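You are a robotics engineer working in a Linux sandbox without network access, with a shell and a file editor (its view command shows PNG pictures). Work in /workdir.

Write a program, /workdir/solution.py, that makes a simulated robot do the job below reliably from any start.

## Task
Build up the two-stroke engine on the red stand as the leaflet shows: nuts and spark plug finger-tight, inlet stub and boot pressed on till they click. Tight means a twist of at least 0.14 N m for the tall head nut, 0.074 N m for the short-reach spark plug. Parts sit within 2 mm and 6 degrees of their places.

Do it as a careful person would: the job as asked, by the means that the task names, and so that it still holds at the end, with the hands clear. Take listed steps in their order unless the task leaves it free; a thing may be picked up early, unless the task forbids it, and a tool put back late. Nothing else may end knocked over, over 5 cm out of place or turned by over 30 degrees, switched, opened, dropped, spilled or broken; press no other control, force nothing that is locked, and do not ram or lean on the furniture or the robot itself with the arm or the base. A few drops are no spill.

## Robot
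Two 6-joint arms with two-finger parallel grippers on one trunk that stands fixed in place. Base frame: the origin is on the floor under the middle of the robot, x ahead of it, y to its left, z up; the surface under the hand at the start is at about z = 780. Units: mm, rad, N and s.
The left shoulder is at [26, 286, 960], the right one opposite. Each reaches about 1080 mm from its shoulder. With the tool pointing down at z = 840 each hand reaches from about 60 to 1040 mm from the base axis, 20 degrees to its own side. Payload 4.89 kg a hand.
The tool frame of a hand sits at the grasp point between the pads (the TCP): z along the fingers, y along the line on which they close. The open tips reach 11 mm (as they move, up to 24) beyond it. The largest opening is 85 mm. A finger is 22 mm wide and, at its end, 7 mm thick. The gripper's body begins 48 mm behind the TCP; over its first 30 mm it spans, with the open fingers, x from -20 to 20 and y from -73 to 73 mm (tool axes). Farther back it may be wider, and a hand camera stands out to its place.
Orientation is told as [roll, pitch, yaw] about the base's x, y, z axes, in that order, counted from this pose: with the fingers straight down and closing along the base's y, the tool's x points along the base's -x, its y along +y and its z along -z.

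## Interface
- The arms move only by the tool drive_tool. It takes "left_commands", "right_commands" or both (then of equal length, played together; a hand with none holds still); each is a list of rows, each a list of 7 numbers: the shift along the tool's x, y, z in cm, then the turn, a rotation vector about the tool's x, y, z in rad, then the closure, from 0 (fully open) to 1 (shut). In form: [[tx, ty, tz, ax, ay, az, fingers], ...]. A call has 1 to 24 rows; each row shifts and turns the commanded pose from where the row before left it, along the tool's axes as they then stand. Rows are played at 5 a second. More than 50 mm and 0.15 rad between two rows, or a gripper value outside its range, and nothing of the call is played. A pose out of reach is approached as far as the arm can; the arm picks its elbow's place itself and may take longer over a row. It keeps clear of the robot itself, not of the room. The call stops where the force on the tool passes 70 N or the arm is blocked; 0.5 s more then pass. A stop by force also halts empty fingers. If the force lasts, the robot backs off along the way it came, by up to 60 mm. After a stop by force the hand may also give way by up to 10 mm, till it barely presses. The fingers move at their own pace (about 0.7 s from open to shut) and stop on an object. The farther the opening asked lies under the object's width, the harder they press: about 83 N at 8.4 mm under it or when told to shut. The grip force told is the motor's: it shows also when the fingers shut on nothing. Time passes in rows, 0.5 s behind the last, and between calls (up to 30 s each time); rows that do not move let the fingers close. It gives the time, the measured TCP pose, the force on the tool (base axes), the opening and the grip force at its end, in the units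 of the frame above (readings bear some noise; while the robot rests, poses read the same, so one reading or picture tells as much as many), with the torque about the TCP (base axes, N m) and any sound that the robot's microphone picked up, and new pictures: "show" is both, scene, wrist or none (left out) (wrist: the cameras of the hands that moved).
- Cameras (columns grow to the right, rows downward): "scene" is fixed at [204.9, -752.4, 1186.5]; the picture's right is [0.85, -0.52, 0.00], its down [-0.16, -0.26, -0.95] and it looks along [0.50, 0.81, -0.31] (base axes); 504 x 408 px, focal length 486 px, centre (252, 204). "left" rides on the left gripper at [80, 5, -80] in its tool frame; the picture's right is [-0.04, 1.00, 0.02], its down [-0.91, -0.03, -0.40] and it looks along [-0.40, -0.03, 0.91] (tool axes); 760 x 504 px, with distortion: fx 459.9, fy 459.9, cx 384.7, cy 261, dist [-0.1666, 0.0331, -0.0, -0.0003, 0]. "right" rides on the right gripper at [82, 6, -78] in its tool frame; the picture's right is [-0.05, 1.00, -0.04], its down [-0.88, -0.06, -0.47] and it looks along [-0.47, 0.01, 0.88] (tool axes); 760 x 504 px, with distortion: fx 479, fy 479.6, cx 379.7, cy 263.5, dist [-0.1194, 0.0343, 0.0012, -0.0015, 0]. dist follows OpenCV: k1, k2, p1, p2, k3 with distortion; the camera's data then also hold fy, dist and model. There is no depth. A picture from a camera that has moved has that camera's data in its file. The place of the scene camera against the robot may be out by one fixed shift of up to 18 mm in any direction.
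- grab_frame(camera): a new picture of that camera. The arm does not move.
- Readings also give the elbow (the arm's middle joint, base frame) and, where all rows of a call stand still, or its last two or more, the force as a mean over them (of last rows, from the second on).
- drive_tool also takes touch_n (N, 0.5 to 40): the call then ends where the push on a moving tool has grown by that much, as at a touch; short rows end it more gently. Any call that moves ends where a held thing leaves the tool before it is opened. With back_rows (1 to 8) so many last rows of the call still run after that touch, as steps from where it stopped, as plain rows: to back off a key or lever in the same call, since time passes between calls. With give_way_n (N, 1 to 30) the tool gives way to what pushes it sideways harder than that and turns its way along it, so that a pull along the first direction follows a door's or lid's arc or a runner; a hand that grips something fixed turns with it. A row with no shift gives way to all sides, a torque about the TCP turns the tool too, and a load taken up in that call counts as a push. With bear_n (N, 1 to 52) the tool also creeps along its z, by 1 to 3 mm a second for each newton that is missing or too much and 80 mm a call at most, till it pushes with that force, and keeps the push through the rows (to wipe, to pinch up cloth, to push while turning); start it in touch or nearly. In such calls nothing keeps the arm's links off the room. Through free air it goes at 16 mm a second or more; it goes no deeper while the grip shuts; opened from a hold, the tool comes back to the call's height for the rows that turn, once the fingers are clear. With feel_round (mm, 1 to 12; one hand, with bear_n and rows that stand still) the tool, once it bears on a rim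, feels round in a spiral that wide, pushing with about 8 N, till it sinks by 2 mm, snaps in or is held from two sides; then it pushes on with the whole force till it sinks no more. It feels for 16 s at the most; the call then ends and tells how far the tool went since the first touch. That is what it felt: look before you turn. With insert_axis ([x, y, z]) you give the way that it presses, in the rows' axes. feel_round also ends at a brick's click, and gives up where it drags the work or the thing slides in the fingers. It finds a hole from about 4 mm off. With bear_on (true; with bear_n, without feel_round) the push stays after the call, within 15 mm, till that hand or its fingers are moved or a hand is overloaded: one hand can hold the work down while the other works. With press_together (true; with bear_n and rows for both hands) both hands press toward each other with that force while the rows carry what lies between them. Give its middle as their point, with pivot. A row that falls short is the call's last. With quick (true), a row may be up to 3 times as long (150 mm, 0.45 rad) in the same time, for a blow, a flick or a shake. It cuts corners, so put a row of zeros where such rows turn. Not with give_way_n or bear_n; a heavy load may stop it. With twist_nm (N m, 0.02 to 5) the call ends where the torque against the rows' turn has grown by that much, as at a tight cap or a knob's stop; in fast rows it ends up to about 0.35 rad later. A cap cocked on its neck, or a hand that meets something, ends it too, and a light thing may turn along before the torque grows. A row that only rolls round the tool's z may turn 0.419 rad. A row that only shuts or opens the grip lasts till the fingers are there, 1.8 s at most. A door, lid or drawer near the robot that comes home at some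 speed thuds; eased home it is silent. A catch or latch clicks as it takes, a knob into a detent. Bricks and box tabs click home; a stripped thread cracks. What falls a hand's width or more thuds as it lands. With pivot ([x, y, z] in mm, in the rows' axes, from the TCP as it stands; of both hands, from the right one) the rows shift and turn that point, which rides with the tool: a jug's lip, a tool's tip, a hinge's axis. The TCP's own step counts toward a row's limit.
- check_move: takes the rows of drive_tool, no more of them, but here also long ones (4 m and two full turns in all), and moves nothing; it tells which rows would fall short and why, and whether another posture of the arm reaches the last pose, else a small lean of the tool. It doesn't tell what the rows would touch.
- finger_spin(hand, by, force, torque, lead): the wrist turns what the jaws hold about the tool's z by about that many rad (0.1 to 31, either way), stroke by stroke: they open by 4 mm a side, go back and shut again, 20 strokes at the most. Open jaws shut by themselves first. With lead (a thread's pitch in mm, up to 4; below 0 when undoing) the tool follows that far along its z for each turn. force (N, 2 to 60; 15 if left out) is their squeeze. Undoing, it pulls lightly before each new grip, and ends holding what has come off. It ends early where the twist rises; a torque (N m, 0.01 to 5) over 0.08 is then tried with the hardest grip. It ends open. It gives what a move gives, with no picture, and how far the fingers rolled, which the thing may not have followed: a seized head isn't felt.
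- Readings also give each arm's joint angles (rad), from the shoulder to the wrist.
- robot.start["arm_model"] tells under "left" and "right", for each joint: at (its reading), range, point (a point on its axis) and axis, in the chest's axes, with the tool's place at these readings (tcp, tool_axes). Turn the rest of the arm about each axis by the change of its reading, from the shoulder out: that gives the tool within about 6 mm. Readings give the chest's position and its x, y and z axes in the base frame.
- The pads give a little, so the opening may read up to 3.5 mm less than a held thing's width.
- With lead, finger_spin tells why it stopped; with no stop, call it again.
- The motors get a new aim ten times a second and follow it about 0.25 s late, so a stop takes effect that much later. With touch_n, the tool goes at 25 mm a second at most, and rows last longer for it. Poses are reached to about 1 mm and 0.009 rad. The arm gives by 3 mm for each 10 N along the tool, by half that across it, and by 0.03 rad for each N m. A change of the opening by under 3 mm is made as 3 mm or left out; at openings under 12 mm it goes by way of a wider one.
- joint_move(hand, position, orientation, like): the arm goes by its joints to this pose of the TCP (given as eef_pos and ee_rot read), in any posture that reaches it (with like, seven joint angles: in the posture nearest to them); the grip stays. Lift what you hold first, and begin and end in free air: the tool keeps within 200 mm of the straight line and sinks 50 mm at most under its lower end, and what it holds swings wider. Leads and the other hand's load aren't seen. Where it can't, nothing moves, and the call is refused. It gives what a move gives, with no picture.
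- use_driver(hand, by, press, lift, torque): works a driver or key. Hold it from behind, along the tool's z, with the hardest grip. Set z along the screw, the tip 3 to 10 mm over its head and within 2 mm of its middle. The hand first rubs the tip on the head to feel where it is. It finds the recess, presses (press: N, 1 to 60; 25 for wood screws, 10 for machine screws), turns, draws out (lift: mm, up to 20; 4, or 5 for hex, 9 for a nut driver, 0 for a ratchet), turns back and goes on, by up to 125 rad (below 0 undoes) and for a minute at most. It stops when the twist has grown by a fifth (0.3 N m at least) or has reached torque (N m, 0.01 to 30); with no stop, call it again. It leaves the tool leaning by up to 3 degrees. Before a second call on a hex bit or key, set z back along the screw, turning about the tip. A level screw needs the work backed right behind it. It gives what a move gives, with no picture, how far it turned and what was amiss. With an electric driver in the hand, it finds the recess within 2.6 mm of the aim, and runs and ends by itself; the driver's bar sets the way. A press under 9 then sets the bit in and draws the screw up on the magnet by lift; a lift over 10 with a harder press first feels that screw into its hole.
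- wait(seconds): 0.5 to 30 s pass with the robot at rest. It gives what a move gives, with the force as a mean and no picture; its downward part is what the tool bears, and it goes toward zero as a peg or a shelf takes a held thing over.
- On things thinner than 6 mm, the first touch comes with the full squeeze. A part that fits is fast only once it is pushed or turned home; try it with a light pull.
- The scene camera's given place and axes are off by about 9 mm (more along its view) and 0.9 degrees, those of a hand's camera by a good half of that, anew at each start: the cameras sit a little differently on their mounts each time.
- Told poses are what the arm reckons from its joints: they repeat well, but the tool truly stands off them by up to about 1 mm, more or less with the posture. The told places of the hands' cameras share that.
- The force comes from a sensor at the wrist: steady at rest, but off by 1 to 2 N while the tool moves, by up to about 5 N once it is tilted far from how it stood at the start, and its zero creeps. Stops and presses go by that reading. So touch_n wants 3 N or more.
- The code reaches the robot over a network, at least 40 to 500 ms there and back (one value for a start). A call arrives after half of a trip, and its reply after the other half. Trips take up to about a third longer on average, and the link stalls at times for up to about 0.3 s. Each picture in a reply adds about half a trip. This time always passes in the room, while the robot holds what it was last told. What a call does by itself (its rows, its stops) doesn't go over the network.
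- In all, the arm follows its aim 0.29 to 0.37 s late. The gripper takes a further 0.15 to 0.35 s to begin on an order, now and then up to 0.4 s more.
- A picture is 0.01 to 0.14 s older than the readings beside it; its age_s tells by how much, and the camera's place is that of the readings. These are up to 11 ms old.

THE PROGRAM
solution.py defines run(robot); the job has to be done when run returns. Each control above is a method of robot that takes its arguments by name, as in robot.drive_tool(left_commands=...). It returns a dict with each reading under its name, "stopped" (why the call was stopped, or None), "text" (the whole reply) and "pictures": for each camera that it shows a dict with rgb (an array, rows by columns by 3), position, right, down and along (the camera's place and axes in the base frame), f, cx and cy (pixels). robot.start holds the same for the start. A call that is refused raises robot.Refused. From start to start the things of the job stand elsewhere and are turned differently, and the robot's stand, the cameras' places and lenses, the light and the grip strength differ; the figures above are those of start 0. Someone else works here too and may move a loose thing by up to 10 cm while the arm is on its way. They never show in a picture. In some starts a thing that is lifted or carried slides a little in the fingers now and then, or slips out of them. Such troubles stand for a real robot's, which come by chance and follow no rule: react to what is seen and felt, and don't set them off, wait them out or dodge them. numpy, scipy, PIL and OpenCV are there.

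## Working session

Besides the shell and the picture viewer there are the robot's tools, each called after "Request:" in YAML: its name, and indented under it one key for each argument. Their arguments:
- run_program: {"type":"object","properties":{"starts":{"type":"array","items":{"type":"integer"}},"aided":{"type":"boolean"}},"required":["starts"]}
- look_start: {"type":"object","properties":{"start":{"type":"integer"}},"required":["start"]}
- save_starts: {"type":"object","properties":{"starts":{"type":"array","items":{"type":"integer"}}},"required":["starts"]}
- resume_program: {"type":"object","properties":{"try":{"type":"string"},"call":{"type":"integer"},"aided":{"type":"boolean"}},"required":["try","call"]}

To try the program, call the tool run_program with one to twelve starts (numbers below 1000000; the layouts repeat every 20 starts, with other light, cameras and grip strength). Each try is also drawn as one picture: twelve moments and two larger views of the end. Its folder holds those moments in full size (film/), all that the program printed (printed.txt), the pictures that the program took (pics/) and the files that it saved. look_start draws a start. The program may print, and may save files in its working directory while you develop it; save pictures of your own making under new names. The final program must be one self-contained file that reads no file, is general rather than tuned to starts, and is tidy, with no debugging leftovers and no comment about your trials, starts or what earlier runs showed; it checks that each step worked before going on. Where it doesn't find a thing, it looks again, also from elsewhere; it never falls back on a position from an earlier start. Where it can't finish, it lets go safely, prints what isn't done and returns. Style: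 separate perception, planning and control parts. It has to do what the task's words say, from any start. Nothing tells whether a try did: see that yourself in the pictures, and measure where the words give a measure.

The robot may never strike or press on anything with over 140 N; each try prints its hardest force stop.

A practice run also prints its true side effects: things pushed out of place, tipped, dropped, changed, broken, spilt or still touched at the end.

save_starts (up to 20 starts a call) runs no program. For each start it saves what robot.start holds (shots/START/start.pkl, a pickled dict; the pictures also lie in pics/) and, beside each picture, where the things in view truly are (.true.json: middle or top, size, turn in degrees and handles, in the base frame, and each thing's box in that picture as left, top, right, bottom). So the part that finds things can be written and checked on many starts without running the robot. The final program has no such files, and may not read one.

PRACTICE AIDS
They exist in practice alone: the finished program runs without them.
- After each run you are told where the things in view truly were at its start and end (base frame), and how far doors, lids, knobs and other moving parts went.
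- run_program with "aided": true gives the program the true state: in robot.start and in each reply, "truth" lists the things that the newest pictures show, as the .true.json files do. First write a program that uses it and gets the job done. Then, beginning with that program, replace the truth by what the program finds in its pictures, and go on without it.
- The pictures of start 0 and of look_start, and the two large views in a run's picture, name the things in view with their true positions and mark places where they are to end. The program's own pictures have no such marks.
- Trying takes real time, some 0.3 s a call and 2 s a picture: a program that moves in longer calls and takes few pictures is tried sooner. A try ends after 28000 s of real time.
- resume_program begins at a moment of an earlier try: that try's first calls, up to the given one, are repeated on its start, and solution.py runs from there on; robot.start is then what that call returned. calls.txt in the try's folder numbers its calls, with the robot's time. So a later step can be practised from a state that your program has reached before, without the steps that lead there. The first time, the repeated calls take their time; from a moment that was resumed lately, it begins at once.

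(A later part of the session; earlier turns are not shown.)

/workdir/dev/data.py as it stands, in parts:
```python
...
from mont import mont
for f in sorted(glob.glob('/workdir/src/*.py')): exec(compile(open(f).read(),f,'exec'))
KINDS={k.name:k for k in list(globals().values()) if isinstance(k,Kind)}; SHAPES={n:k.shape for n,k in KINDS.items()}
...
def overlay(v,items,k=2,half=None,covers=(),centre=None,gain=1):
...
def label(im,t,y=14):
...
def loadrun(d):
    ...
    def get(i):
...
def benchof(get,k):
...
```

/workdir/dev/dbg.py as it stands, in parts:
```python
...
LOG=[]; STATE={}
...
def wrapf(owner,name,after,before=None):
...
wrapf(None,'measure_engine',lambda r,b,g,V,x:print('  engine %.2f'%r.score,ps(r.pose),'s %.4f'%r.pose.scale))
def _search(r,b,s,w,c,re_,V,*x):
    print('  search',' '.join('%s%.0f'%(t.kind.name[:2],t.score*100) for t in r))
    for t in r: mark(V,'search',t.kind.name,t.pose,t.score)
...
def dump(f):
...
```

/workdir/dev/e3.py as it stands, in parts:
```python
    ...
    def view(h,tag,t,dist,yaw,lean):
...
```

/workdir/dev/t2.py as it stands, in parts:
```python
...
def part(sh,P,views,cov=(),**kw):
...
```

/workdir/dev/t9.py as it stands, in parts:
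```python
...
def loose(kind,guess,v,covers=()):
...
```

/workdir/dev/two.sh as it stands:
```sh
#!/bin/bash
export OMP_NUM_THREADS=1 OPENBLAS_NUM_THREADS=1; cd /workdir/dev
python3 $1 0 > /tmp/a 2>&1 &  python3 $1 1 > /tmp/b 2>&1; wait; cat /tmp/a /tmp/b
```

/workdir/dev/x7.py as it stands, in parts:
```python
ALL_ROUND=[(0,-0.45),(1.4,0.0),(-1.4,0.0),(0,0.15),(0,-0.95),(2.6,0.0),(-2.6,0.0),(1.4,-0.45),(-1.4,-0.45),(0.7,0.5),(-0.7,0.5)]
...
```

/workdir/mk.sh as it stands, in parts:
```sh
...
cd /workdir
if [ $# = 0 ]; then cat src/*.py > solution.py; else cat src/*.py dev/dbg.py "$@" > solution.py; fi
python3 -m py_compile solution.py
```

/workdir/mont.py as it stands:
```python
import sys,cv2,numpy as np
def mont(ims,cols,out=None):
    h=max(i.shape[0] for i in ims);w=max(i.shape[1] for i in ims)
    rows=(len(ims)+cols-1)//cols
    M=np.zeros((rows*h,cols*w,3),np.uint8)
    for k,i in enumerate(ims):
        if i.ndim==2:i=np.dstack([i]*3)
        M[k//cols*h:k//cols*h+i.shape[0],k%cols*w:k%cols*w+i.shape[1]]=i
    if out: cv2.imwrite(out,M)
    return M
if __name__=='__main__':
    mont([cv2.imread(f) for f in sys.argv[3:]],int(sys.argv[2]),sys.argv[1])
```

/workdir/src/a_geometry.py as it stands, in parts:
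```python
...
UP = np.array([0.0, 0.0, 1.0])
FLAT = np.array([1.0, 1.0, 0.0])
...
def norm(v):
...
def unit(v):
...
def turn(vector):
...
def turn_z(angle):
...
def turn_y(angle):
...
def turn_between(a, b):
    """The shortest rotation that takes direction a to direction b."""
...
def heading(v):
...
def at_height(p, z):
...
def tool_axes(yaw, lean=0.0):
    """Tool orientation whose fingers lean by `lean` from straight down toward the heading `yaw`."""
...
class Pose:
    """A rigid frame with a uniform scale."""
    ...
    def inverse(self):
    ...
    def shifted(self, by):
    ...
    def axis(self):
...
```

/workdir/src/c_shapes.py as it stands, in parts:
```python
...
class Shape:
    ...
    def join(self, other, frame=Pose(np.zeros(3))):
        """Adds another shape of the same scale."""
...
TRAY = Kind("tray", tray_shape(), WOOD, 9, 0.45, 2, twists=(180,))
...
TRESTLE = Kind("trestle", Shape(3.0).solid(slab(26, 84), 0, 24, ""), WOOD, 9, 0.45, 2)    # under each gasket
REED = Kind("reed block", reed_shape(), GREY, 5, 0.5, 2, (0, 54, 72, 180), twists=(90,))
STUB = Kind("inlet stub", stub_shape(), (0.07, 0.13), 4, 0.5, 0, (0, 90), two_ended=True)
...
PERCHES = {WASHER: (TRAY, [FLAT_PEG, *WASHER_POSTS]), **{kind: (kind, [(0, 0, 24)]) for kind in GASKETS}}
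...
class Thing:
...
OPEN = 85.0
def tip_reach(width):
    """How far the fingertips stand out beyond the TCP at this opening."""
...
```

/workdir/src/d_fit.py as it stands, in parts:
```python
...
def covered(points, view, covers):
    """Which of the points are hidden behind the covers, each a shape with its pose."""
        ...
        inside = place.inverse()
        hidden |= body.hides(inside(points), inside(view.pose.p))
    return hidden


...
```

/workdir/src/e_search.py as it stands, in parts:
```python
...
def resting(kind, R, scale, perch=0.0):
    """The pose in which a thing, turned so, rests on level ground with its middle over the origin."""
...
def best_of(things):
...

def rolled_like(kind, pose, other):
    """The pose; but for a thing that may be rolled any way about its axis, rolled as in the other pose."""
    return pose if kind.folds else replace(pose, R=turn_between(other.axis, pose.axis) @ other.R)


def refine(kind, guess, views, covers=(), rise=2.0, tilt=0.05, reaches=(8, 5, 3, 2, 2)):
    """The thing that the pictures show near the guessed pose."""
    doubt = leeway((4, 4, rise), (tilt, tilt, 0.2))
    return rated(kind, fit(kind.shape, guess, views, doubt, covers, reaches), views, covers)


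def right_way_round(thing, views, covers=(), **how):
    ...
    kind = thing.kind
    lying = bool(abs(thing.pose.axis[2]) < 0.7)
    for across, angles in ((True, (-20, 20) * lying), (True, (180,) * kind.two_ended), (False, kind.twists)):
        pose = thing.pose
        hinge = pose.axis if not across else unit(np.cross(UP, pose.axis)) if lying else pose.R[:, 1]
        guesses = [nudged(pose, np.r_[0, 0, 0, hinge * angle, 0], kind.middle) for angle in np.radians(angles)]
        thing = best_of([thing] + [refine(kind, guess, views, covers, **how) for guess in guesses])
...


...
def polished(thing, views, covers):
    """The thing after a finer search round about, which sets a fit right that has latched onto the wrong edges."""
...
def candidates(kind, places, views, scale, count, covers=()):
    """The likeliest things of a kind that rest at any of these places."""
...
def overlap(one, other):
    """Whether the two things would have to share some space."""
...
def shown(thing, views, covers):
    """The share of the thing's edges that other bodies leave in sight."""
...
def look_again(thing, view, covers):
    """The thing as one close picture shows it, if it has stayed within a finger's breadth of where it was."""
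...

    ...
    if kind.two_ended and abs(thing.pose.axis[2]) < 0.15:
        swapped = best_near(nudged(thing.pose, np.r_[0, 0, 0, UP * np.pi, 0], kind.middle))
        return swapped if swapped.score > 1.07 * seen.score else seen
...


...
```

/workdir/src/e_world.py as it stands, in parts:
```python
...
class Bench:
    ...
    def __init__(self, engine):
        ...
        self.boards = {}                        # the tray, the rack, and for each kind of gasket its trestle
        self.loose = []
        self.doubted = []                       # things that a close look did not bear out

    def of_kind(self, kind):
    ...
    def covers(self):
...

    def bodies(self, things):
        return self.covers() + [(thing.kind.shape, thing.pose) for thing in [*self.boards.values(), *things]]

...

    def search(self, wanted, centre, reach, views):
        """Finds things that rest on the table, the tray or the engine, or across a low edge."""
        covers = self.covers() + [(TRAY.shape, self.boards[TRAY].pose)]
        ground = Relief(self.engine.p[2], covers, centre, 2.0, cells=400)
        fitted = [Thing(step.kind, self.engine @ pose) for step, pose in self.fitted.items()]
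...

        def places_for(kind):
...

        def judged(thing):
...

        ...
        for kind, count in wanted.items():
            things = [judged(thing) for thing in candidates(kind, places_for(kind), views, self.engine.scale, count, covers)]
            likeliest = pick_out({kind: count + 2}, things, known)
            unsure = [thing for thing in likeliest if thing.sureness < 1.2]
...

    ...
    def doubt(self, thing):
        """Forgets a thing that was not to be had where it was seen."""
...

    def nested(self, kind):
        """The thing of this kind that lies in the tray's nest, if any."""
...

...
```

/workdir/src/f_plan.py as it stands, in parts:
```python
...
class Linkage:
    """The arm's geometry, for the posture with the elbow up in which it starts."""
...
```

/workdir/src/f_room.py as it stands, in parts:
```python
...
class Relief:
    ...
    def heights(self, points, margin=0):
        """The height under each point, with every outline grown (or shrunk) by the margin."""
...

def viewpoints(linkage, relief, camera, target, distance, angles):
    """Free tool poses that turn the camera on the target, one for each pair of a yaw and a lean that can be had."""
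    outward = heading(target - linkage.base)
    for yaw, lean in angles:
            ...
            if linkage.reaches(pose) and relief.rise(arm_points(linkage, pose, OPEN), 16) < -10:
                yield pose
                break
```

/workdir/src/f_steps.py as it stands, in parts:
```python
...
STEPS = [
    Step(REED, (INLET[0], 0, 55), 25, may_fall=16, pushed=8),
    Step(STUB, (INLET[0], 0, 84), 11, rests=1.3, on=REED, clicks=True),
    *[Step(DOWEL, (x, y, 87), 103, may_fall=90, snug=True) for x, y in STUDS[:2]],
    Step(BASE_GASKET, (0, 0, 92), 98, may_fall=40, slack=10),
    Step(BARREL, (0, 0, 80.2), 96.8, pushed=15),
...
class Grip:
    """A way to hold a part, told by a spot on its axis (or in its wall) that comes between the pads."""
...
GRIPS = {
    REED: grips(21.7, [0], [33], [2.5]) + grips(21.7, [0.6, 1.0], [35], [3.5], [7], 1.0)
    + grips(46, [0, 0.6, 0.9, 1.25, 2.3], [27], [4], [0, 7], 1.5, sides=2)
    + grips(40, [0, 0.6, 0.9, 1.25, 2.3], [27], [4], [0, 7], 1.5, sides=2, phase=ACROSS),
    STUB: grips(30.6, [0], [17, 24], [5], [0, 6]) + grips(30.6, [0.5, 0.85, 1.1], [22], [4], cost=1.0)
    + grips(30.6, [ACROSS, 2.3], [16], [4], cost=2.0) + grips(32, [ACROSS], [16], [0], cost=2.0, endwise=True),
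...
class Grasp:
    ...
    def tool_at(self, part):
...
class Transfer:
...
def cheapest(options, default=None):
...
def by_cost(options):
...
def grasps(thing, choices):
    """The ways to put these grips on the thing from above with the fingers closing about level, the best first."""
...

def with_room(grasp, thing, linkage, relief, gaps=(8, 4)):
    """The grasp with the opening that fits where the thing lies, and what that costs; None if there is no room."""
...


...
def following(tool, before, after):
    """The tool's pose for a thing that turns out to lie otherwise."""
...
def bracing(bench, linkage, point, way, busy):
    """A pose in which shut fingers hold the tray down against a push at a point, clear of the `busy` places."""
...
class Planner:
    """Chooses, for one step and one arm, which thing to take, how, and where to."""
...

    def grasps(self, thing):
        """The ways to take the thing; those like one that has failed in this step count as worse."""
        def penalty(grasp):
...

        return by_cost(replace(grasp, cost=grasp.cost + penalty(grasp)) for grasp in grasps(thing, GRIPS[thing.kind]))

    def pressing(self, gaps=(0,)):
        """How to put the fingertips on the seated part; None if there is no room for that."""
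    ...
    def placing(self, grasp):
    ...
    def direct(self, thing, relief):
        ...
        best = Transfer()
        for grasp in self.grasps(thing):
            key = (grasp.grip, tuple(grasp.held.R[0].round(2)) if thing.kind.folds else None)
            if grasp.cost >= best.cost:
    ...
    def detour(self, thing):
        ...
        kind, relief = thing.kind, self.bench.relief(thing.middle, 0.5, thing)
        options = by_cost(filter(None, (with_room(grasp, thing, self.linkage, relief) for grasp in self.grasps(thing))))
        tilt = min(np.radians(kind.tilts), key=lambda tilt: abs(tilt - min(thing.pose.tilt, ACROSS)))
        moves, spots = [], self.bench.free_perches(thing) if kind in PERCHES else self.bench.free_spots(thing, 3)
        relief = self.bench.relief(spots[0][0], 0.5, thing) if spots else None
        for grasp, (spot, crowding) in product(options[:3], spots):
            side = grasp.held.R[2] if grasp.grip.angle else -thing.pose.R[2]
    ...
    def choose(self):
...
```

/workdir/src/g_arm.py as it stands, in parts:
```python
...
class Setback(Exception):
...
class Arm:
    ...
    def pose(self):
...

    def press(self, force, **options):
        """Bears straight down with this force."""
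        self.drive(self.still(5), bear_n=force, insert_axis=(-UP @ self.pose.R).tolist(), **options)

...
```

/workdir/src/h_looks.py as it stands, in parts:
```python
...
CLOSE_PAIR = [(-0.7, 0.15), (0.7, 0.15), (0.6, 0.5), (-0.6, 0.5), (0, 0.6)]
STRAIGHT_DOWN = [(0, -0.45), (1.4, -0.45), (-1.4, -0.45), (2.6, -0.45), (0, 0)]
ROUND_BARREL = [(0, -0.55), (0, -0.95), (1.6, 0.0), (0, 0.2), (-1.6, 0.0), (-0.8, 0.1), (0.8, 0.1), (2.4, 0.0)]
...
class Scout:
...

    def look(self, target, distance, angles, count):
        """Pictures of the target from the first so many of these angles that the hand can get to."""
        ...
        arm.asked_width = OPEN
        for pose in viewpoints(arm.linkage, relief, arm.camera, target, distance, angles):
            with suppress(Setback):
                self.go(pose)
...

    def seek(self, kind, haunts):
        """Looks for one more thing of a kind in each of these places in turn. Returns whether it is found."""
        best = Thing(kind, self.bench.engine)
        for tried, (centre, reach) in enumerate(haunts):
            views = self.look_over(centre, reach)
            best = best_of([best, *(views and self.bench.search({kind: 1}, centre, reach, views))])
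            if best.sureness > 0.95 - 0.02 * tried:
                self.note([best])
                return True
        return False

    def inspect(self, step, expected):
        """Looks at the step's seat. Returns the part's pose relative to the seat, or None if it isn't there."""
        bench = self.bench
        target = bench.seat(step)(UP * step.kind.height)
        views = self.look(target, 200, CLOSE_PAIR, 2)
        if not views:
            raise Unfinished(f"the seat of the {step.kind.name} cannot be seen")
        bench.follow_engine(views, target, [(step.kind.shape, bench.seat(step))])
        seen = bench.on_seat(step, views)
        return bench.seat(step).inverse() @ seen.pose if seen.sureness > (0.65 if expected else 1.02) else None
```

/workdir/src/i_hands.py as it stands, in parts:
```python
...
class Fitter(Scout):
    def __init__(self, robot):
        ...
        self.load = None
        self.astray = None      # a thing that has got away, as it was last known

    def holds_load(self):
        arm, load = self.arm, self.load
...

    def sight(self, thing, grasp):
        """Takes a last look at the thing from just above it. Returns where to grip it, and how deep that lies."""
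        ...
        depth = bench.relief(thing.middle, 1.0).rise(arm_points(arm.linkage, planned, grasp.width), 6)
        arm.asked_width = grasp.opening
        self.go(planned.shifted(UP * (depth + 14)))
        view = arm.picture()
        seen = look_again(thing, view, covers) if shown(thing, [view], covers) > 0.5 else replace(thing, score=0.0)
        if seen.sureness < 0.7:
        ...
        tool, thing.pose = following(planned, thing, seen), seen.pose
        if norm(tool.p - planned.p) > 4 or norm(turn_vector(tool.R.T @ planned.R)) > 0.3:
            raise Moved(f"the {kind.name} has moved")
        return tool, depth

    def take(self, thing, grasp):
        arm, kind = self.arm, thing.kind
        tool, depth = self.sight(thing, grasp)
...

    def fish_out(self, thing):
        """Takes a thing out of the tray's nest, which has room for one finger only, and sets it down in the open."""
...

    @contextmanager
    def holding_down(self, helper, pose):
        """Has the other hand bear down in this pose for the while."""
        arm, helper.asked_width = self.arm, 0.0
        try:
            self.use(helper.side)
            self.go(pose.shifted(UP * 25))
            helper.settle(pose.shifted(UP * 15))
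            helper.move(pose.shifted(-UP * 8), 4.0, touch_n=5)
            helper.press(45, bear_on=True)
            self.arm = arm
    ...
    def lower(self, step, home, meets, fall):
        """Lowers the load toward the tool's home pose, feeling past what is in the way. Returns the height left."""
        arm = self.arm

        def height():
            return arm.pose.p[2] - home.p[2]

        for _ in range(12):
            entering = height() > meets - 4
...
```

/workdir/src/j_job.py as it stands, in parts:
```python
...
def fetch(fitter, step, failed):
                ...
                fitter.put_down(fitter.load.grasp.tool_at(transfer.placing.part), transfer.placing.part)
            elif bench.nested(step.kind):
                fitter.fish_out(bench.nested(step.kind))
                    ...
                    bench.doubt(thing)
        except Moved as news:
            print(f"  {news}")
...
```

```bash
cd /workdir; for d in runs/038*; do echo $d; grep -h 'SLID' $d/printed.txt; grep -A1 -h 'passe\|70 N\|force on' $d/printed.txt | cut -c1-150; grep -h '^false' $d/printed.txt | awk '{printf "%s:%s ",substr($2,1,2),$(NF-2)}'; echo; done
```

```text
runs/038_start220
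SLID 8 [-1. -7. 39.] 22.3 -0.3 yaw 0.0
SLID 16 [-1. -7. 39.] 22.9 1.2 yaw -0.1
      212  d[1.  2.7 8.3] F[-4.3 -0.7 21. ] Tz-0.04 w82.3/0 the force on the tool passed its limit at 83 N (the readings are from  
false dowel [665. 132. 790.] 0.73 24 3
wa:0.55 re:0.56 do:0.69 do:0.73 sp:0.90 nu:0.98 nu:0.48 do:0.50 nu:0.58 do:0.75 sp:0.75 wa:0.81 
runs/038_start221
SLID 8 [-0. 13. 39.] 22.6 -1.8 yaw 0.2
SLID 16 [-0. 13. 39.] 23.1 1.2 yaw 0.1
re:0.75 sp:0.75 do:0.80 do:0.93 nu:1.06 do:0.64 do:0.69 nu:0.74 nu:0.83 wa:1.01 
runs/038_start222
SLID 8 [ 3. -6. 35.] 23.2 0.0 yaw 0.6
SLID 16 [ 3. -6. 35.] 22.8 0.4 yaw -1.4
wa:0.71 re:0.77 do:0.78 nu:0.79 do:0.84 sp:1.00 sp:0.48 do:0.72 do:0.74 nu:0.93 nu:1.11 wa:1.48 
runs/038_start226
SLID 8 [ 1. -7. 39.] 23.3 -0.4 yaw 0.2
SLID 16 [ 1. -7. 39.] 23.5 -0.6 yaw -0.1
wa:0.56 re:0.64 do:0.71 sp:0.82 nu:0.88 do:0.89 do:0.52 do:0.78 nu:0.83 sp:0.89 nu:0.96 wa:0.99 
runs/038_start227
SLID 8 [ 1. -7. 38.] 24.1 -0.7 yaw 0.0
SLID 16 [ 1. -7. 38.] 24.2 0.6 yaw -0.1
re:0.70 nu:0.78 wa:0.82 sp:0.87 do:0.93 do:0.93 sp:0.40 do:0.82 do:0.82 nu:0.92 nu:0.96 wa:1.13 
runs/038_start229
SLID 8 [-0. -7. 38.] 22.7 -0.3 yaw 0.3
SLID 16 [-0. -7. 38.] 23.1 1.4 yaw -0.4
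      139  d[-32.  -48.  -19.9] F[-0.4  0.1 -0.2] Tz-0.01 w85.1/0 the force on the tool passed its limit at 70 N (the readings are from  
false washer [531. 319. 767.] 0.48 15 3
wa:0.48 re:0.51 nu:0.83 do:0.84 do:0.91 sp:1.02 do:0.91 nu:0.92 nu:0.92 do:1.00 
runs/038_start230
SLID 8 [-4.  5. 36.] 22.3 -1.6 yaw -0.0
SLID 16 [-4.  5. 36.] 24.2 0.6 yaw -0.0
do:0.58 do:0.66 re:0.71 sp:0.85 nu:1.11 wa:1.16 sp:0.72 do:0.77 do:0.80 nu:0.89 nu:0.89 wa:1.03 
runs/038_start232
SLID 8 [-1. -7. 39.] 22.1 -0.1 yaw 0.1
SLID 16 [-1. -7. 39.] 23.2 1.1 yaw -0.1
wa:0.58 re:0.58 do:0.95 sp:0.97 do:1.02 nu:1.33 sp:0.59 wa:0.63 nu:0.76 do:1.07 do:1.14 nu:1.31 
```

```bash
cd /workdir; cd dev; cat > t49.py <<'E'
# close looks at true and false finds (run 038)
from data import *
out=[]
for d in sorted(glob.glob('/workdir/runs/038*'))[int(sys.argv[1])::2]:
    G=loadrun(os.path.basename(d)); groups={}
    for i,e in enumerate(G.L['log']):
        for t,k,p,s in e['fits']:
            if t in('true','false'): groups.setdefault((t,k,tuple(p[0])),[Thing(KINDS[k],Pose(*p),s),[]])[1].append(i)
    line={'true':[],'false':[]}
    for (tag,k,_),(t,ii) in groups.items():
        b=benchof(G,0); b.loose=[x for x in b.loose if not(x.kind is t.kind and norm(x.middle-t.middle)<1)]
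        V=[G(i) for i in ii]; t0=time.time()
        r=b.search({t.kind:1},t.middle,24,V); dt=time.time()-t0
        r=r[0] if r else replace(t,score=0)
        line[tag].append('%s#%d %.0f>%.0f'%(k[:2],ii[0],100*t.sureness,100*r.sureness)+('(%.0fmm)'%norm(r.middle-t.middle) if tag=='true' and norm(r.middle-t.middle)>1.5 else ''))
        out.append((os.path.basename(d),tag,k,ii,(r.pose.p,r.pose.R,r.pose.scale),r.score))
    print(d[-3:],'t%.0f'%dt,'T',*line['true']); print('    F',*[x for x in line['false'] if int(x.split('>')[1])>65],flush=True)
pickle.dump(out,open('/tmp/t49_%s.pkl'%sys.argv[1],'wb'))
E
time ./two.sh t49.py
```

```text
220 t1 T nu#51 144>155 nu#54 134>132 nu#57 132>143 do#60 170>147 do#63 143>155 wa#66 162>127 sp#69 157>143 re#72 158>139 bo#75 182>176 in#78 147>135
    F do#21 69>69 nu#39 58>69 wa#48 81>69
222 t1 T nu#51 124>141 nu#54 119>129 nu#57 114>127 do#60 121>134 do#63 107>142 wa#66 156>127 sp#69 122>108 re#72 138>146 bo#75 146>140 in#78 146>121
    F do#21 78>73 do#27 84>77 do#36 72>69 nu#45 111>132 wa#48 148>111
227 t1 T nu#51 140>168 nu#54 136>165 nu#57 124>160 do#60 149>148 do#63 142>155 wa#66 155>130 sp#69 139>146 re#72 159>151 bo#75 188>191 in#78 158>134
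    F re#15 70>90 sp#24 87>84 do#30 93>74 do#36 82>75 do#39 82>68 nu#42 92>77 wa#48 113>69
230 t1 T nu#51 114>118 nu#54 105>118(2mm) nu#57 99>116 do#60 146>131(2mm) do#63 126>115 wa#66 150>121 sp#69 125>107 re#72 92>56(16mm) bo#75 148>159 in#78 142>130
    F nu#42 89>89
221 t2 T nu#45 122>149 nu#48 122>141 nu#51 106>129 do#54 134>143 do#57 123>147 wa#60 145>139 sp#63 124>134 re#66 138>130 bo#69 182>202 in#72 141>124
    F nu#27 106>69 nu#36 74>81
226 t1 T nu#51 130>151 nu#54 130>140 nu#57 122>145(2mm) do#60 128>141 do#63 119>132 wa#66 148>125 sp#69 151>145 re#72 149>138 bo#75 169>154 in#78 153>131
    F
229 t1 T nu#45 147>151 nu#48 144>162 nu#51 136>159 do#54 171>150 do#57 163>142 wa#60 161>134 sp#63 168>141 re#66 161>147 bo#69 182>170 in#72 157>132
    F do#24 84>100 do#27 91>92 nu#36 92>76 nu#39 92>68
232 t1 T nu#51 124>133 nu#54 118>137 nu#57 90>51(40mm) do#60 155>124 do#63 134>150 wa#66 159>137 sp#69 140>126 re#72 146>132 bo#75 174>171 in#78 158>136
    F wa#15 58>79 nu#30 133>128 nu#39 76>67 nu#48 131>131
real	3m52.975s
user	7m15.855s
sys	0m1.186s
```

```bash
cd /workdir/dev; cat > t50.py <<'E'
from data import *
R=sum((pickle.load(open('/tmp/t49_%d.pkl'%i,'rb')) for i in (0,1)),[]); ims=[]
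for a in sys.argv[1:]:
    s,i=a.split('#')
    for d,tag,k,ii,p,sc in R:
        if d.endswith(s) and int(i) in ii:
            v=loadrun(d)(int(i)); p=Pose(*p)
            ims.append(label(overlay(v,[(k,p)],1 if k[0]=='r' else 2,100,centre=p(KINDS[k].middle)),a+' %.2f'%(sc/KINDS[k].sure)))
while len(ims)%6: ims.append(ims[0]*0)
cv2.imwrite('/workdir/v/a.png',np.vstack([np.hstack(ims[i:i+6]) for i in range(0,len(ims),6)]))
E
python3 t50.py 229#24 229#25 229#27 227#15 230#42 222#45 222#48 232#30 232#48 230#72 230#73 230#74; grep -h 'search' ../runs/038_start222/printed.txt ../runs/038_start232/printed.txt
```

```text
  search wa88 wa86 wa86 bo61 in73 re69 nu46 sp46 do58 nu45 nu43 do51
  search wa81 nu42 nu35 do35 do35 sp18
  search sp38 do40 nu30 do37 re39 wa39
  search bo73 wa88 wa88 wa88 wa88 in79 do74 re73 sp53 do65 nu47 nu46 nu44 nu34
  search nu49 do55 do51 nu28 wa35 sp22
  search nu50 do49 sp37 do46 re29 wa32
```

View /workdir/v/a.png

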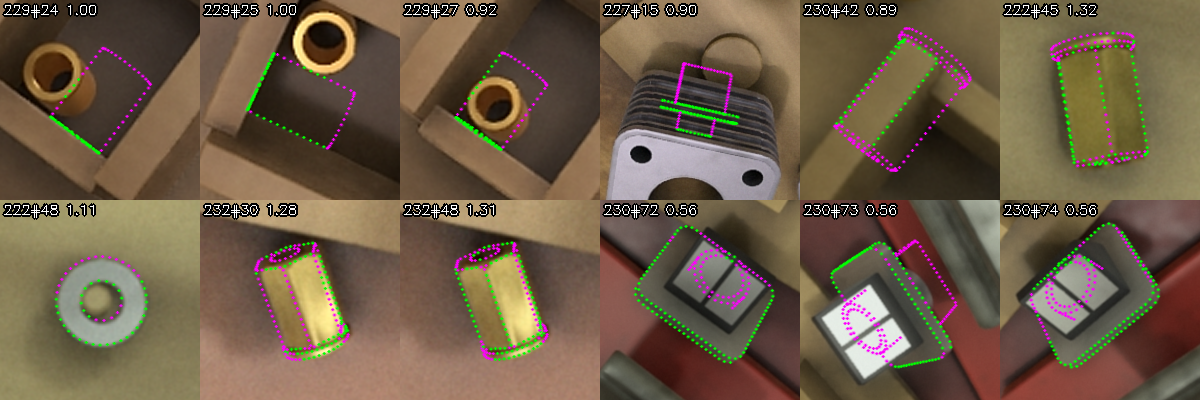

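```bash
cd /workdir; cp -r src /tmp/src_037; grep -n "covered(\|two_ended\|doubt(\|doubted\|confirm(" src/*.py | cut -c1-150; cd dev; python3 - <<'E'
from data import *
from collections import defaultdict
S=defaultdict(list)
for d in glob.glob('/workdir/runs/03[57]*'):
    if d[-3:] in('220','230','216'): continue
    for e in pickle.load(open(d+'/log.pkl','rb'))['log']:
        for t,k,p,s in e['fits']:
            if t=='again': S[k].append(round(100*s/KINDS[k].sure))
for k,v in S.items(): print(k,len(v),sorted(v)[:12],np.median(v))
E
```

```text
src/c_shapes.py:230:    two_ended: bool = False     # whether it looks nearly the same end for end
src/c_shapes.py:251:STUB = Kind("inlet stub", stub_shape(), (0.07, 0.13), 4, 0.5, 0, (0, 90), two_ended=True)
src/c_shapes.py:258:NUT = Kind("nut", nut_shape(), BRASS, 3, 0.375, 0, (0, 91.5), twists=(30,), two_ended=True)
src/c_shapes.py:259:PLUG = Kind("spark plug", plug_shape(), GREY, 4, 0.38, 0, (0, 90), twists=(30,), two_ended=True)
src/c_shapes.py:260:BOOT = Kind("boot", boot_shape(), (1.45, 0.55), 4, 0.42, 0, (0, 90), two_ended=True)
src/d_fit.py:5:def covered(points, view, covers):
src/d_fit.py:20:    keep &= ~covered(pose(points), view, covers)
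src/d_fit.py:62:    colours = np.vstack([sample(view.rgb, at)[view.sees(at) & ~covered(points, view, covers)]
src/e_search.py:34:    inside[inside] = ~covered(places[inside] + UP * 6, view, covers)
src/e_search.py:104:    for across, angles in ((True, (-20, 20) * lying), (True, (180,) * kind.two_ended), (False, kind.twists)):
src/e_search.py:167:def credited(thing, ground, views, covers, doubted):
src/e_search.py:170:    doubts = sunk + afloat + sum(overlap(thing, other) for other in doubted)
src/e_search.py:197:    if kind.two_ended and abs(thing.pose.axis[2]) < 0.15:
src/e_world.py:33:        self.doubted = []                       # things that a close look did not bear out
src/e_world.py:117:            return credited(thing, ground, views, covers, self.doubted)
src/e_world.py:140:    def doubt(self, thing):
src/e_world.py:143:        self.doubted.append(thing)
src/h_looks.py:128:            self.bench.doubt(barrel)    # it is upside down, or no barrel at all
src/i_hands.py:46:    def confirm(self, thing):
src/i_hands.py:52:        self.bench.doubt(thing)
src/i_hands.py:66:            seen = self.confirm(thing)
src/i_hands.py:113:        thing.pose = self.confirm(thing).pose
src/j_job.py:28:                    bench.doubt(thing)
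reed block 25 [48, 54, 114, 117, 118, 121, 125, 126, 127, 128, 128, 129] 133.0
inlet stub 23 [16, 27, 114, 116, 120, 121, 125, 125, 125, 126, 127, 128] 128.0
dowel 77 [7, 8, 10, 10, 11, 12, 17, 20, 23, 29, 38, 38] 143.0
base gasket 22 [104, 108, 112, 123, 123, 124, 126, 132, 133, 137, 138, 139] 138.5
barrel 20 [102, 114, 117, 118, 118, 119, 122, 126, 127, 127, 127, 128] 127.0
head gasket 21 [117, 125, 127, 133, 135, 136, 137, 139, 143, 144, 146, 148] 146.0
head 19 [104, 105, 106, 107, 108, 111, 113, 115, 117, 117, 118, 119] 117.0
washer 80 [112, 113, 118, 119, 121, 121, 122, 122, 123, 123, 123, 123] 130.0
nut 134 [3, 7, 15, 20, 21, 34, 63, 67, 71, 92, 95, 99] 156.0
spark plug 25 [54, 64, 126, 127, 130, 130, 132, 133, 133, 134, 137, 138] 139.0
boot 31 [129, 132, 139, 139, 147, 148, 150, 153, 153, 154, 162, 163] 180.0
```

```bash
cd /workdir; cat dev/ed.py; diff -rq src /tmp/src_037; python3 - <<'E'
import sys; sys.path.insert(0,'dev')
import re
def sub(f,*pairs):
    p='/workdir/src/'+f; s=open(p).read()
    for old,new in zip(pairs[::2],pairs[1::2]):
        assert s.count(old)==1,(f,old,s.count(old)); s=s.replace(old,new)
    open(p,'w').write(s)
def cut(f,a,b,new):
    p='/workdir/src/'+f; s=open(p).read(); i=s.index(a); j=s.index(b,i); open(p,'w').write(s[:i]+new+s[j:])

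sub('c_shapes.py','''    two_ended: bool = False     # whether it looks nearly the same end for end''','''    waist: float = 0.0          # height about which it looks nearly the same end for end; 0 if there is none''',
 '(0, 54, 72, 180), twists=(90,))','(0, 54, 72, 180), twists=(90,), waist=27)',
 '4, 0.5, 0, (0, 90), two_ended=True)','4, 0.5, 0, (0, 90), waist=16)',
 '(0, 91.5), twists=(30,), two_ended=True)','(0, 91.5), twists=(30,), waist=9.8)',
 '(0, 90), twists=(30,), two_ended=True)','(0, 90), twists=(30,), waist=30.5)',
 '0.42, 0, (0, 90), two_ended=True)','0.42, 0, (0, 90), waist=22)')
sub('d_fit.py','def covered(points, view, covers):\n    """Which of the points are hidden behind','def covered(points, eye, covers):\n    """Which of the points are hidden from the eye behind',
 'inside(view.pose.p))\n    return hidden','inside(eye))\n    return hidden','covered(pose(points), view, covers)','covered(pose(points), view.pose.p, covers)','covered(points, view, covers)]','covered(points, view.pose.p, covers)]')
sub('e_search.py','UP * 6, view, covers)','UP * 6, view.pose.p, covers)','(180,) * kind.two_ended','(180,) * bool(kind.waist)',
 'hinge * angle, 0], kind.middle) for angle in np.radians(angles)]','hinge * angle, 0], pivot) for angle in np.radians(angles)]',
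 '    lying = bool(abs(thing.pose.axis[2]) < 0.7)\n','    lying, pivot = bool(abs(thing.pose.axis[2]) < 0.7), UP * (kind.waist or kind.height / 2)\n',
 'if kind.two_ended and abs','if kind.waist and abs','UP * np.pi, 0], kind.middle))','UP * np.pi, 0], UP * kind.waist))')
cut('e_search.py','def rolled_like(','def refine(','''def rolled_like(kind, pose, other):
    """The pose, rolled about its axis as nearly like the other one as the thing's symmetry allows."""
    if not kind.folds:
        return replace(pose, R=turn_between(other.axis, pose.axis) @ other.R)
    turns = [pose.R @ turn_z(2 * np.pi * k / kind.folds) for k in range(kind.folds)]
    return replace(pose, R=max(turns, key=lambda R: np.sum(R * other.R)))


''')
sub('e_search.py','''    doubts = sunk + afloat + sum(overlap(thing, other) for other in doubted)''','''    buried = any(body.distance(place.inverse()(thing.middle)) < -0.5 for body, place in covers)
    doubts = (sunk or buried) + afloat + sum(overlap(thing, other) for other in doubted)''')
sub('e_world.py','''    def search(self, wanted, centre, reach, views):
        """Finds things that rest on the table, the tray or the engine, or across a low edge."""''','''    def search(self, wanted, centre, reach, views, hints=(), doubted=()):
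        """Finds things that rest on the table, the tray or the engine, across a low edge, or as in one of the hints."""''',
 'views, covers, self.doubted)','views, covers, doubted)',
 '''            things = [judged(thing) for thing in candidates(kind, places_for(kind), views, self.engine.scale, count, covers)]
''','''            things = candidates(kind, places_for(kind), views, self.engine.scale, count, covers)
            things += [polished(refine(kind, hint, views, covers), views, covers) for hint in hints]
            things = [judged(thing) for thing in things]
''',"self.doubted = []                       # things that a close look did not bear out","self.doubted = []                       # things that a close look did not bear out, or that are not to be had")
cut('f_room.py','def viewpoints(','    outward =','''def viewpoints(linkage, relief, camera, target, distance, angles, covers):
    """Free tool poses from which the camera sees the target past the covers, one for each yaw and lean that can be had."""
''')
sub('f_room.py','''< -10:
                yield pose
                break''','''< -10:
                if not covered(target[None], pose(camera.p), covers)[0]:
                    yield pose
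                break''')
sub('h_looks.py','STRAIGHT_DOWN = [(0, -0.45), (1.4, -0.45), (-1.4, -0.45), (2.6, -0.45), (0, 0)]','ALL_ROUND = [(0, -0.45), (1.4, 0), (-1.4, 0), (0, 0.15), (0, -0.95), (2.6, 0), (-2.6, 0), (0.7, 0.5), (-0.7, 0.5)]',
 'def look(self, target, distance, angles, count):','def look(self, target, distance, angles, count, covers=()):','target, distance, angles):\n            with','target, distance, angles, covers):\n            with')
cut('h_looks.py','    def seek(self, kind, haunts):','    def inspect(','''    def seek(self, kind, haunts):
        """Looks for one more thing of a kind in each of these places in turn. Returns whether it is found."""
        bench, best = self.bench, Thing(kind, self.bench.engine)
        for tried, (centre, reach) in enumerate(haunts):
            views = self.look_over(centre, reach)
            for thing in views and bench.search({kind: 2}, centre, reach, views, doubted=bench.doubted):
                if thing.sureness > 0.72:
                    best = best_of([best, self.examine(thing)])
                    if best.sureness > 1:
                        break
                    bench.doubted.append(thing)
            if best.sureness > 1 - 0.012 * tried:
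                self.note([best])
                return True
        return False

    def examine(self, thing):
        """What a close look from several sides shows at the thing's place."""
        bench, views = self.bench, []
        for distance in np.array([1, 1.55, 2.4]) * (160 + 2 * thing.kind.radius):
            if len(views) < 3:
                views += self.look(thing.middle + UP * 4, distance, ALL_ROUND, 3 - len(views), bench.bodies([]))
        bench.loose = [other for other in bench.loose if other is not thing]
        seen = views and bench.search({thing.kind: 1}, thing.middle, 24, views, [thing.pose])
        return best_of([replace(thing, score=0.0), *seen])

    def confirm(self, thing):
        """Sets right what is known of a loose thing. Returns whether it is still there."""
        seen = self.examine(thing)
        if seen.sureness > 0.85:
            thing.pose = seen.pose
            self.note([thing])
        return thing in self.bench.loose

''')
cut('i_hands.py','    def confirm(self, thing):','    def sight(','''    def make_sure_of(self, thing):
        if not self.confirm(thing):
            self.astray = thing
            raise Moved(f"the {thing.kind.name} is gone from its place")

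''')
cut('i_hands.py','        view = arm.picture()\n        seen = look_again','        if norm(tool.p - planned.p)','''        view, before = arm.picture(), copy(thing)
        seen = look_again(thing, view, covers) if shown(thing, [view], covers) > 0.5 else replace(thing, score=0.0)
        if seen.sureness > 0.92:
            thing.pose = seen.pose
        else:
            self.make_sure_of(thing)
        tool = following(planned, before, thing)
''')
sub('i_hands.py','''            raise Moved(f"the {kind.name} has moved")
''','''            raise Moved(f"the {kind.name} has moved")
        if norm(arm.pose.p - hover.p) > 8:
            arm.asked_width = grasp.opening
            self.go(hover)
''','''        arm.asked_width = grasp.opening
        self.go(planned.shifted(UP * (depth + 14)))
''','''        hover, arm.asked_width = planned.shifted(UP * (depth + 14)), grasp.opening
        self.go(hover)
''','        thing.pose = self.confirm(thing).pose\n','        self.make_sure_of(thing)\n')
sub('f_steps.py','def with_room(','''def makeshifts(thing):
    """Holds between any two opposite points of the thing. They are just good enough to get it out of a corner."""
    for yaw, lean in product(np.arange(24) * np.pi / 12, (0, -0.45, 0.45, -0.8, 0.8, -1.1)):
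        R = tool_axes(heading(thing.pose.axis) + yaw, lean)
        skin = thing.skin @ R
        one, other = (skin[np.abs(skin[:, 1] - end) < 0.5].mean(0) for end in (skin[:, 1].min(), skin[:, 1].max()))
        skew, width, stagger = np.abs(other - one)
        slant, play, past = np.hypot(skew, stagger) / width, 8 - skew / 2, 2.5 + stagger / 2
        if slant < 0.35 and play > 0 and width < OPEN - 4:
            for side in (0, 1, -1):
                tool = Pose(R @ ((one + other) / 2 - [side * play, 0, tip_reach(width) - past]), R)
                grip = Grip(width / thing.pose.scale, 0, 0, past, side * play, 5 + 12 * slant + abs(lean) + abs(side))
                yield Grasp(grip, tool.inverse() @ thing.pose, grip.cost)


def with_room(''',
'''    def grasps(self, thing):
        """The ways to take the thing; those like one that has failed in this step count as worse."""''','''    def ranked(self, thing, options):
        """These ways to take the thing, the best first; those like one that has failed in this step count as worse."""''',
'for grasp in grasps(thing, GRIPS[thing.kind]))\n','for grasp in options)\n',
'        for grasp in self.grasps(thing):\n','        for grasp in self.ranked(thing, grasps(thing, GRIPS[thing.kind])):\n',
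'''        options = by_cost(filter(None, (with_room(grasp, thing, self.linkage, relief) for grasp in self.grasps(thing))))
''','''        options = self.roomy(thing, grasps(thing, GRIPS[kind]), relief)[:3]
        if kind not in PERCHES and cheapest(options, Transfer()).cost > 6:
            options += self.roomy(thing, makeshifts(thing), relief)[:3]
''','product(options[:3], spots)','product(options, spots)',
'    def pressing(self','''    def roomy(self, thing, options, relief):
        return by_cost(filter(None, (with_room(grasp, thing, self.linkage, relief) for grasp in self.ranked(thing, options))))

    def pressing(self''')
E
cd dev; cat > t51.py <<'E'
# planner on small things dropped near the engine; prints infeasible ones in the engine's frame
from data import *
RUNS=['037_start%d'%s for s in (220,221,222,226,227,228,229,230,232,233,236,239)]
rng=np.random.default_rng(int(sys.argv[1])); N=int(os.environ.get('N',2))
ST={0:[(72,90),(54,0)],1:[(0,0),(90,0)],3:[(90,0)],15:[(91.5,0)],16:[(90,0)],17:[(90,0)]}
_ms=makeshifts; _bx=bracing
def solve(b,st):
    o=''
    for k in range(4):
        for lk in LKS[::-1]:
            t=Planner(b,st,lk).choose()
            if t.thing: break
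        if not t.thing: return o+'X'
        if t.to_seat: return o+'s'
        o+=('m' if t.grasp.grip not in GRIPS[t.thing.kind] else 'd')+'%.0f'%t.grasp.cost; t.thing.pose=t.placing.part
    return o+'L'
C=Counter()
for r in RUNS[int(sys.argv[1])::2]:
    G=loadrun(r); LKS=[Linkage(G.L['states'][0]['model'][s],np.array([0,0,960.])) for s in ('left','right')]
    for k,ss in ST.items():
        st=STEPS[k]
        if k not in G.L['states']: continue
        for n in range(N):
            tilt,tw=ss[n%len(ss)]
            def mk():
                b=benchof(G,k); b.loose=[x for x in b.loose if x.kind is not st.kind]; return b
            b=mk(); rest=resting(st.kind,turn_z(rng.uniform(0,7))@turn_y(np.radians(tilt))@turn_z(np.radians(tw)),b.engine.scale); rel=b.relief(b.engine.p,1.)
            while 1:
                p=b.engine.p+rng.uniform(0,1)**1.5*(b.boards[TRAY].pose.p-b.engine.p)+rng.normal(0,60,3)
                h=rel.heights(rest.shifted(p)(st.kind.shape.skin))
                if np.ptp(h)<1 and h[0]<b.engine.p[2]+15: break
            pose=rest.shifted(at_height(p,np.median(h))); b.loose.append(Thing(st.kind,pose)); t0=time.time(); o=solve(b,st)
            if o=='X':
                b=mk(); tr=b.boards[TRAY]; sh=28*unit((tr.pose.p-b.engine.p)*FLAT)
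                for x in [tr]+[x for x in b.loose if x.kind in SMALL_PARTS]: x.pose=x.pose.shifted(sh)
                b.loose.append(Thing(st.kind,pose)); o+='T'+solve(b,st)
            C[re.sub(r'\d','',o)]+=1
            if 'X' in o or 'L' in o or re.search(r'\d\d',o): print(r[10:],st.kind.name[:4],tilt,b.engine.inverse()(pose(st.kind.middle)).round(),'h%.0f'%np.degrees(heading(pose.axis@b.engine.R)),o,'t%.0f'%(time.time()-t0),flush=True)
print(C)
E
time ./two.sh t51.py
```

```text
def sub(f,*pairs):
    p='/workdir/'+f; s=open(p).read()
    for a,b in zip(pairs[::2],pairs[1::2]):
        assert s.count(a)==1,(f,s.count(a),a)
        s=s.replace(a,b)
    open(p,'w').write(s)
def cut(f,a,b,new):
    """replace from the start of a up to (not including) b; b=None: to the end"""
    p='/workdir/'+f; s=open(p).read(); assert s.count(a)==1,(f,s.count(a),a)
    i=s.index(a); j=s.index(b,i+1) if b else len(s)
    open(p,'w').write(s[:i]+new+s[j:])
32 reed 54 [ -30. -127.   13.] h-119 XTX t3
32 inle 90 [55. 51. 27.] h-8 XTX t4
36 reed 54 [-101.  173.   13.] h143 m15s t1
36 inle 90 [54. 50. 27.] h-58 XTX t5
Counter({'s': 46, 'ds': 12, 'ms': 5, 'XTX': 3})
30 dowe 90 [138.  22.   5.] h150 m29s t4
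Counter({'s': 45, 'ds': 16, 'ms': 7})
real	1m30.228s
user	2m47.356s
sys	0m2.770s
```

```bash
cd /workdir; python3 - <<'E'
import sys; sys.path.insert(0,'dev')
from ed import *
sub('src/g_arm.py','''    def press(self, force, **options):
        """Bears straight down with this force."""
        self.drive(self.still(5), bear_n=force,''','''    def press(self, force, shifts=(), **options):
        """Bears straight down with this force, and keeps it up through these steps."""
        self.drive(self.still(5) + self.steps(shifts), bear_n=force,''')
sub('src/e_world.py','''        self.loose = []
''','''        self.tray_slid = False                  # whether the tray has been moved to make room; that is done once at most
        self.loose = []
''','''    def nested(self, kind):''','''    def beside_tray(self, kind):
        """Whether a thing of this kind lies where the tray and the engine's stand are close together."""
        return any(all(shape.distance(pose.inverse()(thing.middle)) < 25 + kind.height for shape, pose in self.fixtures())
                   for thing in self.of_kind(kind))

    def nested(self, kind):''','''    def bodies(self, things):''','''    def fixtures(self):
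        return self.covers() + [(TRAY.shape, self.boards[TRAY].pose)]

    def bodies(self, things):''','''        covers = self.covers() + [(TRAY.shape, self.boards[TRAY].pose)]
        ground''','''        covers = self.fixtures()
        ground''')
sub('src/e_world.py','def beside_tray','def hemmed_in')
sub('src/i_hands.py','''        arm, helper.asked_width = self.arm, 0.0
        try:
            self.use(helper.side)
            self.go(pose.shifted(UP * 25))
            helper.settle(pose.shifted(UP * 15))
            helper.move(pose.shifted(-UP * 8), 4.0, touch_n=5)
''','''        arm = self.arm
        try:
            self.use(helper.side)
            self.touch_down(pose)
''','''    @contextmanager
''','''    def slide_tray(self):
        """Slides the tray a finger's breadth or two away from the engine."""
        self.use("right")
        bench, middle = self.bench, self.bench.boards[TRAY].pose.p
        way, bench.tray_slid = unit((middle - bench.engine.p) * FLAT), True
        tool = bracing(bench, self.arm.linkage, middle - 130 * way, way, [bench.engine.p])
        if not tool:
            raise Setback("there is no room to slide the tray")
        self.touch_down(tool)
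        self.arm.press(9, [2 * way] * 15)
        self.arm.rise(25, 5.0)

    def touch_down(self, pose):
        """Sets the shut fingertips down in this pose."""
        self.arm.asked_width = 0.0
        self.go(pose.shifted(UP * 25))
        self.arm.settle(pose.shifted(UP * 15))
        self.arm.move(pose.shifted(-UP * 8), 4.0, touch_n=5)

    @contextmanager
''','''    def fish_out(self, thing):''','''    def make_room(self, kind):
        """Does the next thing that may help when the fingers cannot get at any thing of this kind."""
        bench, things = self.bench, self.bench.of_kind(kind)
        unchecked = [other for other in bench.loose if other not in self.checked
                     and any(norm(other.middle - thing.middle) < kind.height + other.kind.height for thing in things)]
        if bench.nested(kind):
            self.fish_out(bench.nested(kind))
            self.survey_tray()
        elif unchecked:
            self.checked += list(filter(self.confirm, unchecked))
        elif bench.hemmed_in(kind) and not bench.tray_slid:
            self.slide_tray()
            self.survey_tray()
        else:
            print(f"  the fingers cannot get at the {kind.name}")
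            for thing in things:
                bench.doubt(thing)

    def fish_out(self, thing):''','''as it was last known
''','''as it was last known
        self.checked = []       # things that seemed to leave no room for the fingers, and have been looked at closely
''')
cut('src/j_job.py','            elif bench.nested(step.kind):','        except Moved','''            else:
                fitter.make_room(step.kind)
''')
sub('src/j_job.py','for _ in range(12):','for _ in range(16):')
sub('dev/dbg.py','def _search(r,b,s,w,c,re_,V,*x):\n    print(\'  search\',\' \'.join(\'%s%.0f\'%(t.kind.name[:2],t.score*100) for t in r))','def _search(r,b,s,w,c,re_,V,*x,**k):\n    print(\'  search\'+\' close\'*len(x),\'#%d\'%(len(LOG)-1),\' \'.join(\'%s%.0f\'%(t.kind.name[:2],t.sureness*100)+(len(w)==1)*(\'(%.0f,%.0f,%.0f)\'%tuple(t.middle)) for t in r))')
E
cat >> dev/dbg.py <<'E'

wrapf(Fitter,'make_room',lambda *a:0,lambda f,k:print('  make room'))
wrapf(Fitter,'slide_tray',lambda *a:print('  slid tray'))
E
cd dev; sed -i 's/24,V); dt/24,V,[t.pose]); dt/' t49.py; time ./two.sh t49.py | grep -v '^22[1267]\|^    F$'; cat > t52.py <<'E'
from data import *
def show(b,st,lk):
    for i in range(3):
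        t=Planner(b,st,lk).choose()
        if not t.thing: return print('X')
        print(t.to_seat,'%.1f %.1f'%(t.cost,t.grasp.cost),t.grasp.grip,t.grasp.tool_at(t.thing.pose).axis,np.degrees(t.placing.part.tilt))
        if t.to_seat: return
        t.thing.pose=t.placing.part
for r,k in (('037_start220',3),('037_start230',0),('038_start230',0)):
    G=loadrun(r); b=benchof(G,k); lk=Linkage(G.L['states'][0]['model']['right'],np.array([0,0,960.])); st=STEPS[k]
    print(r,b.hemmed_in(st.kind)); show(b,st,lk)
    if k==3:
        b=benchof(G,k); tr=b.boards[TRAY]; sh=28*unit((tr.pose.p-b.engine.p)*FLAT)
        for x in [tr]+[x for x in b.loose if x.kind in SMALL_PARTS and x.kind is not st.kind]: x.pose=x.pose.shifted(sh)
        show(b,st,lk)
E
python3 t52.py | sed 's/np.float64//g; s/, sides.*scraping=False//' | cut -c1-220
```

```text
220 t2 T nu#51 144>155 nu#54 134>132 nu#57 132>143 do#60 170>148 do#63 143>156 wa#66 162>127 sp#69 157>143 re#72 158>140 bo#75 182>176 in#78 147>135
    F do#21 69>69 nu#39 58>69 wa#48 81>74
    F do#21 78>73 do#27 84>77 do#36 72>69 nu#45 111>132 wa#48 148>111
    F re#15 70>79 wa#21 82>105 sp#24 87>84 do#30 93>74 do#36 82>75 do#39 82>68 nu#42 92>77 wa#48 113>84
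230 t2 T nu#51 114>118 nu#54 105>118(2mm) nu#57 99>116 do#60 146>134(2mm) do#63 126>117 wa#66 150>121 sp#69 125>108 re#72 92>123 bo#75 148>159 in#78 142>130
    F nu#42 89>74 wa#48 103>89
    F nu#27 106>69 nu#36 74>81 wa#42 101>79
229 t2 T nu#45 147>152 nu#48 144>162 nu#51 136>159 do#54 171>152 do#57 163>142 wa#60 161>134 sp#63 168>142 re#66 161>147 bo#69 182>171 in#72 157>132
    F do#24 84>100 do#27 91>92 nu#36 92>76 nu#39 92>68
232 t2 T nu#51 124>133 nu#54 118>137 nu#57 90>51(2mm) do#60 155>124 do#63 134>150 wa#66 159>137 sp#69 140>126 re#72 146>132 bo#75 174>172 in#78 158>136
    F wa#15 58>81 nu#30 133>128 nu#39 76>67 nu#48 131>131
037_start220 True
X
False 15.8 7.6 Grip(width=(16.56540503977464), angle=0, height=0, past=(2.5287052513072013), aside=(-7.512111923467501), cost=(6.7491655578200405)) [-0. -0. -1.] 90.0
True 5.8 1.0 Grip(width=9.9, angle=1.25, height=9, past=1.5, aside=0, cost=1.0) [-0.22 -0.22 -0.95] 0.0
037_start230 True
X
038_start230 True
X
real	4m35.065s
user	8m37.646s
sys	0m1.344s
```

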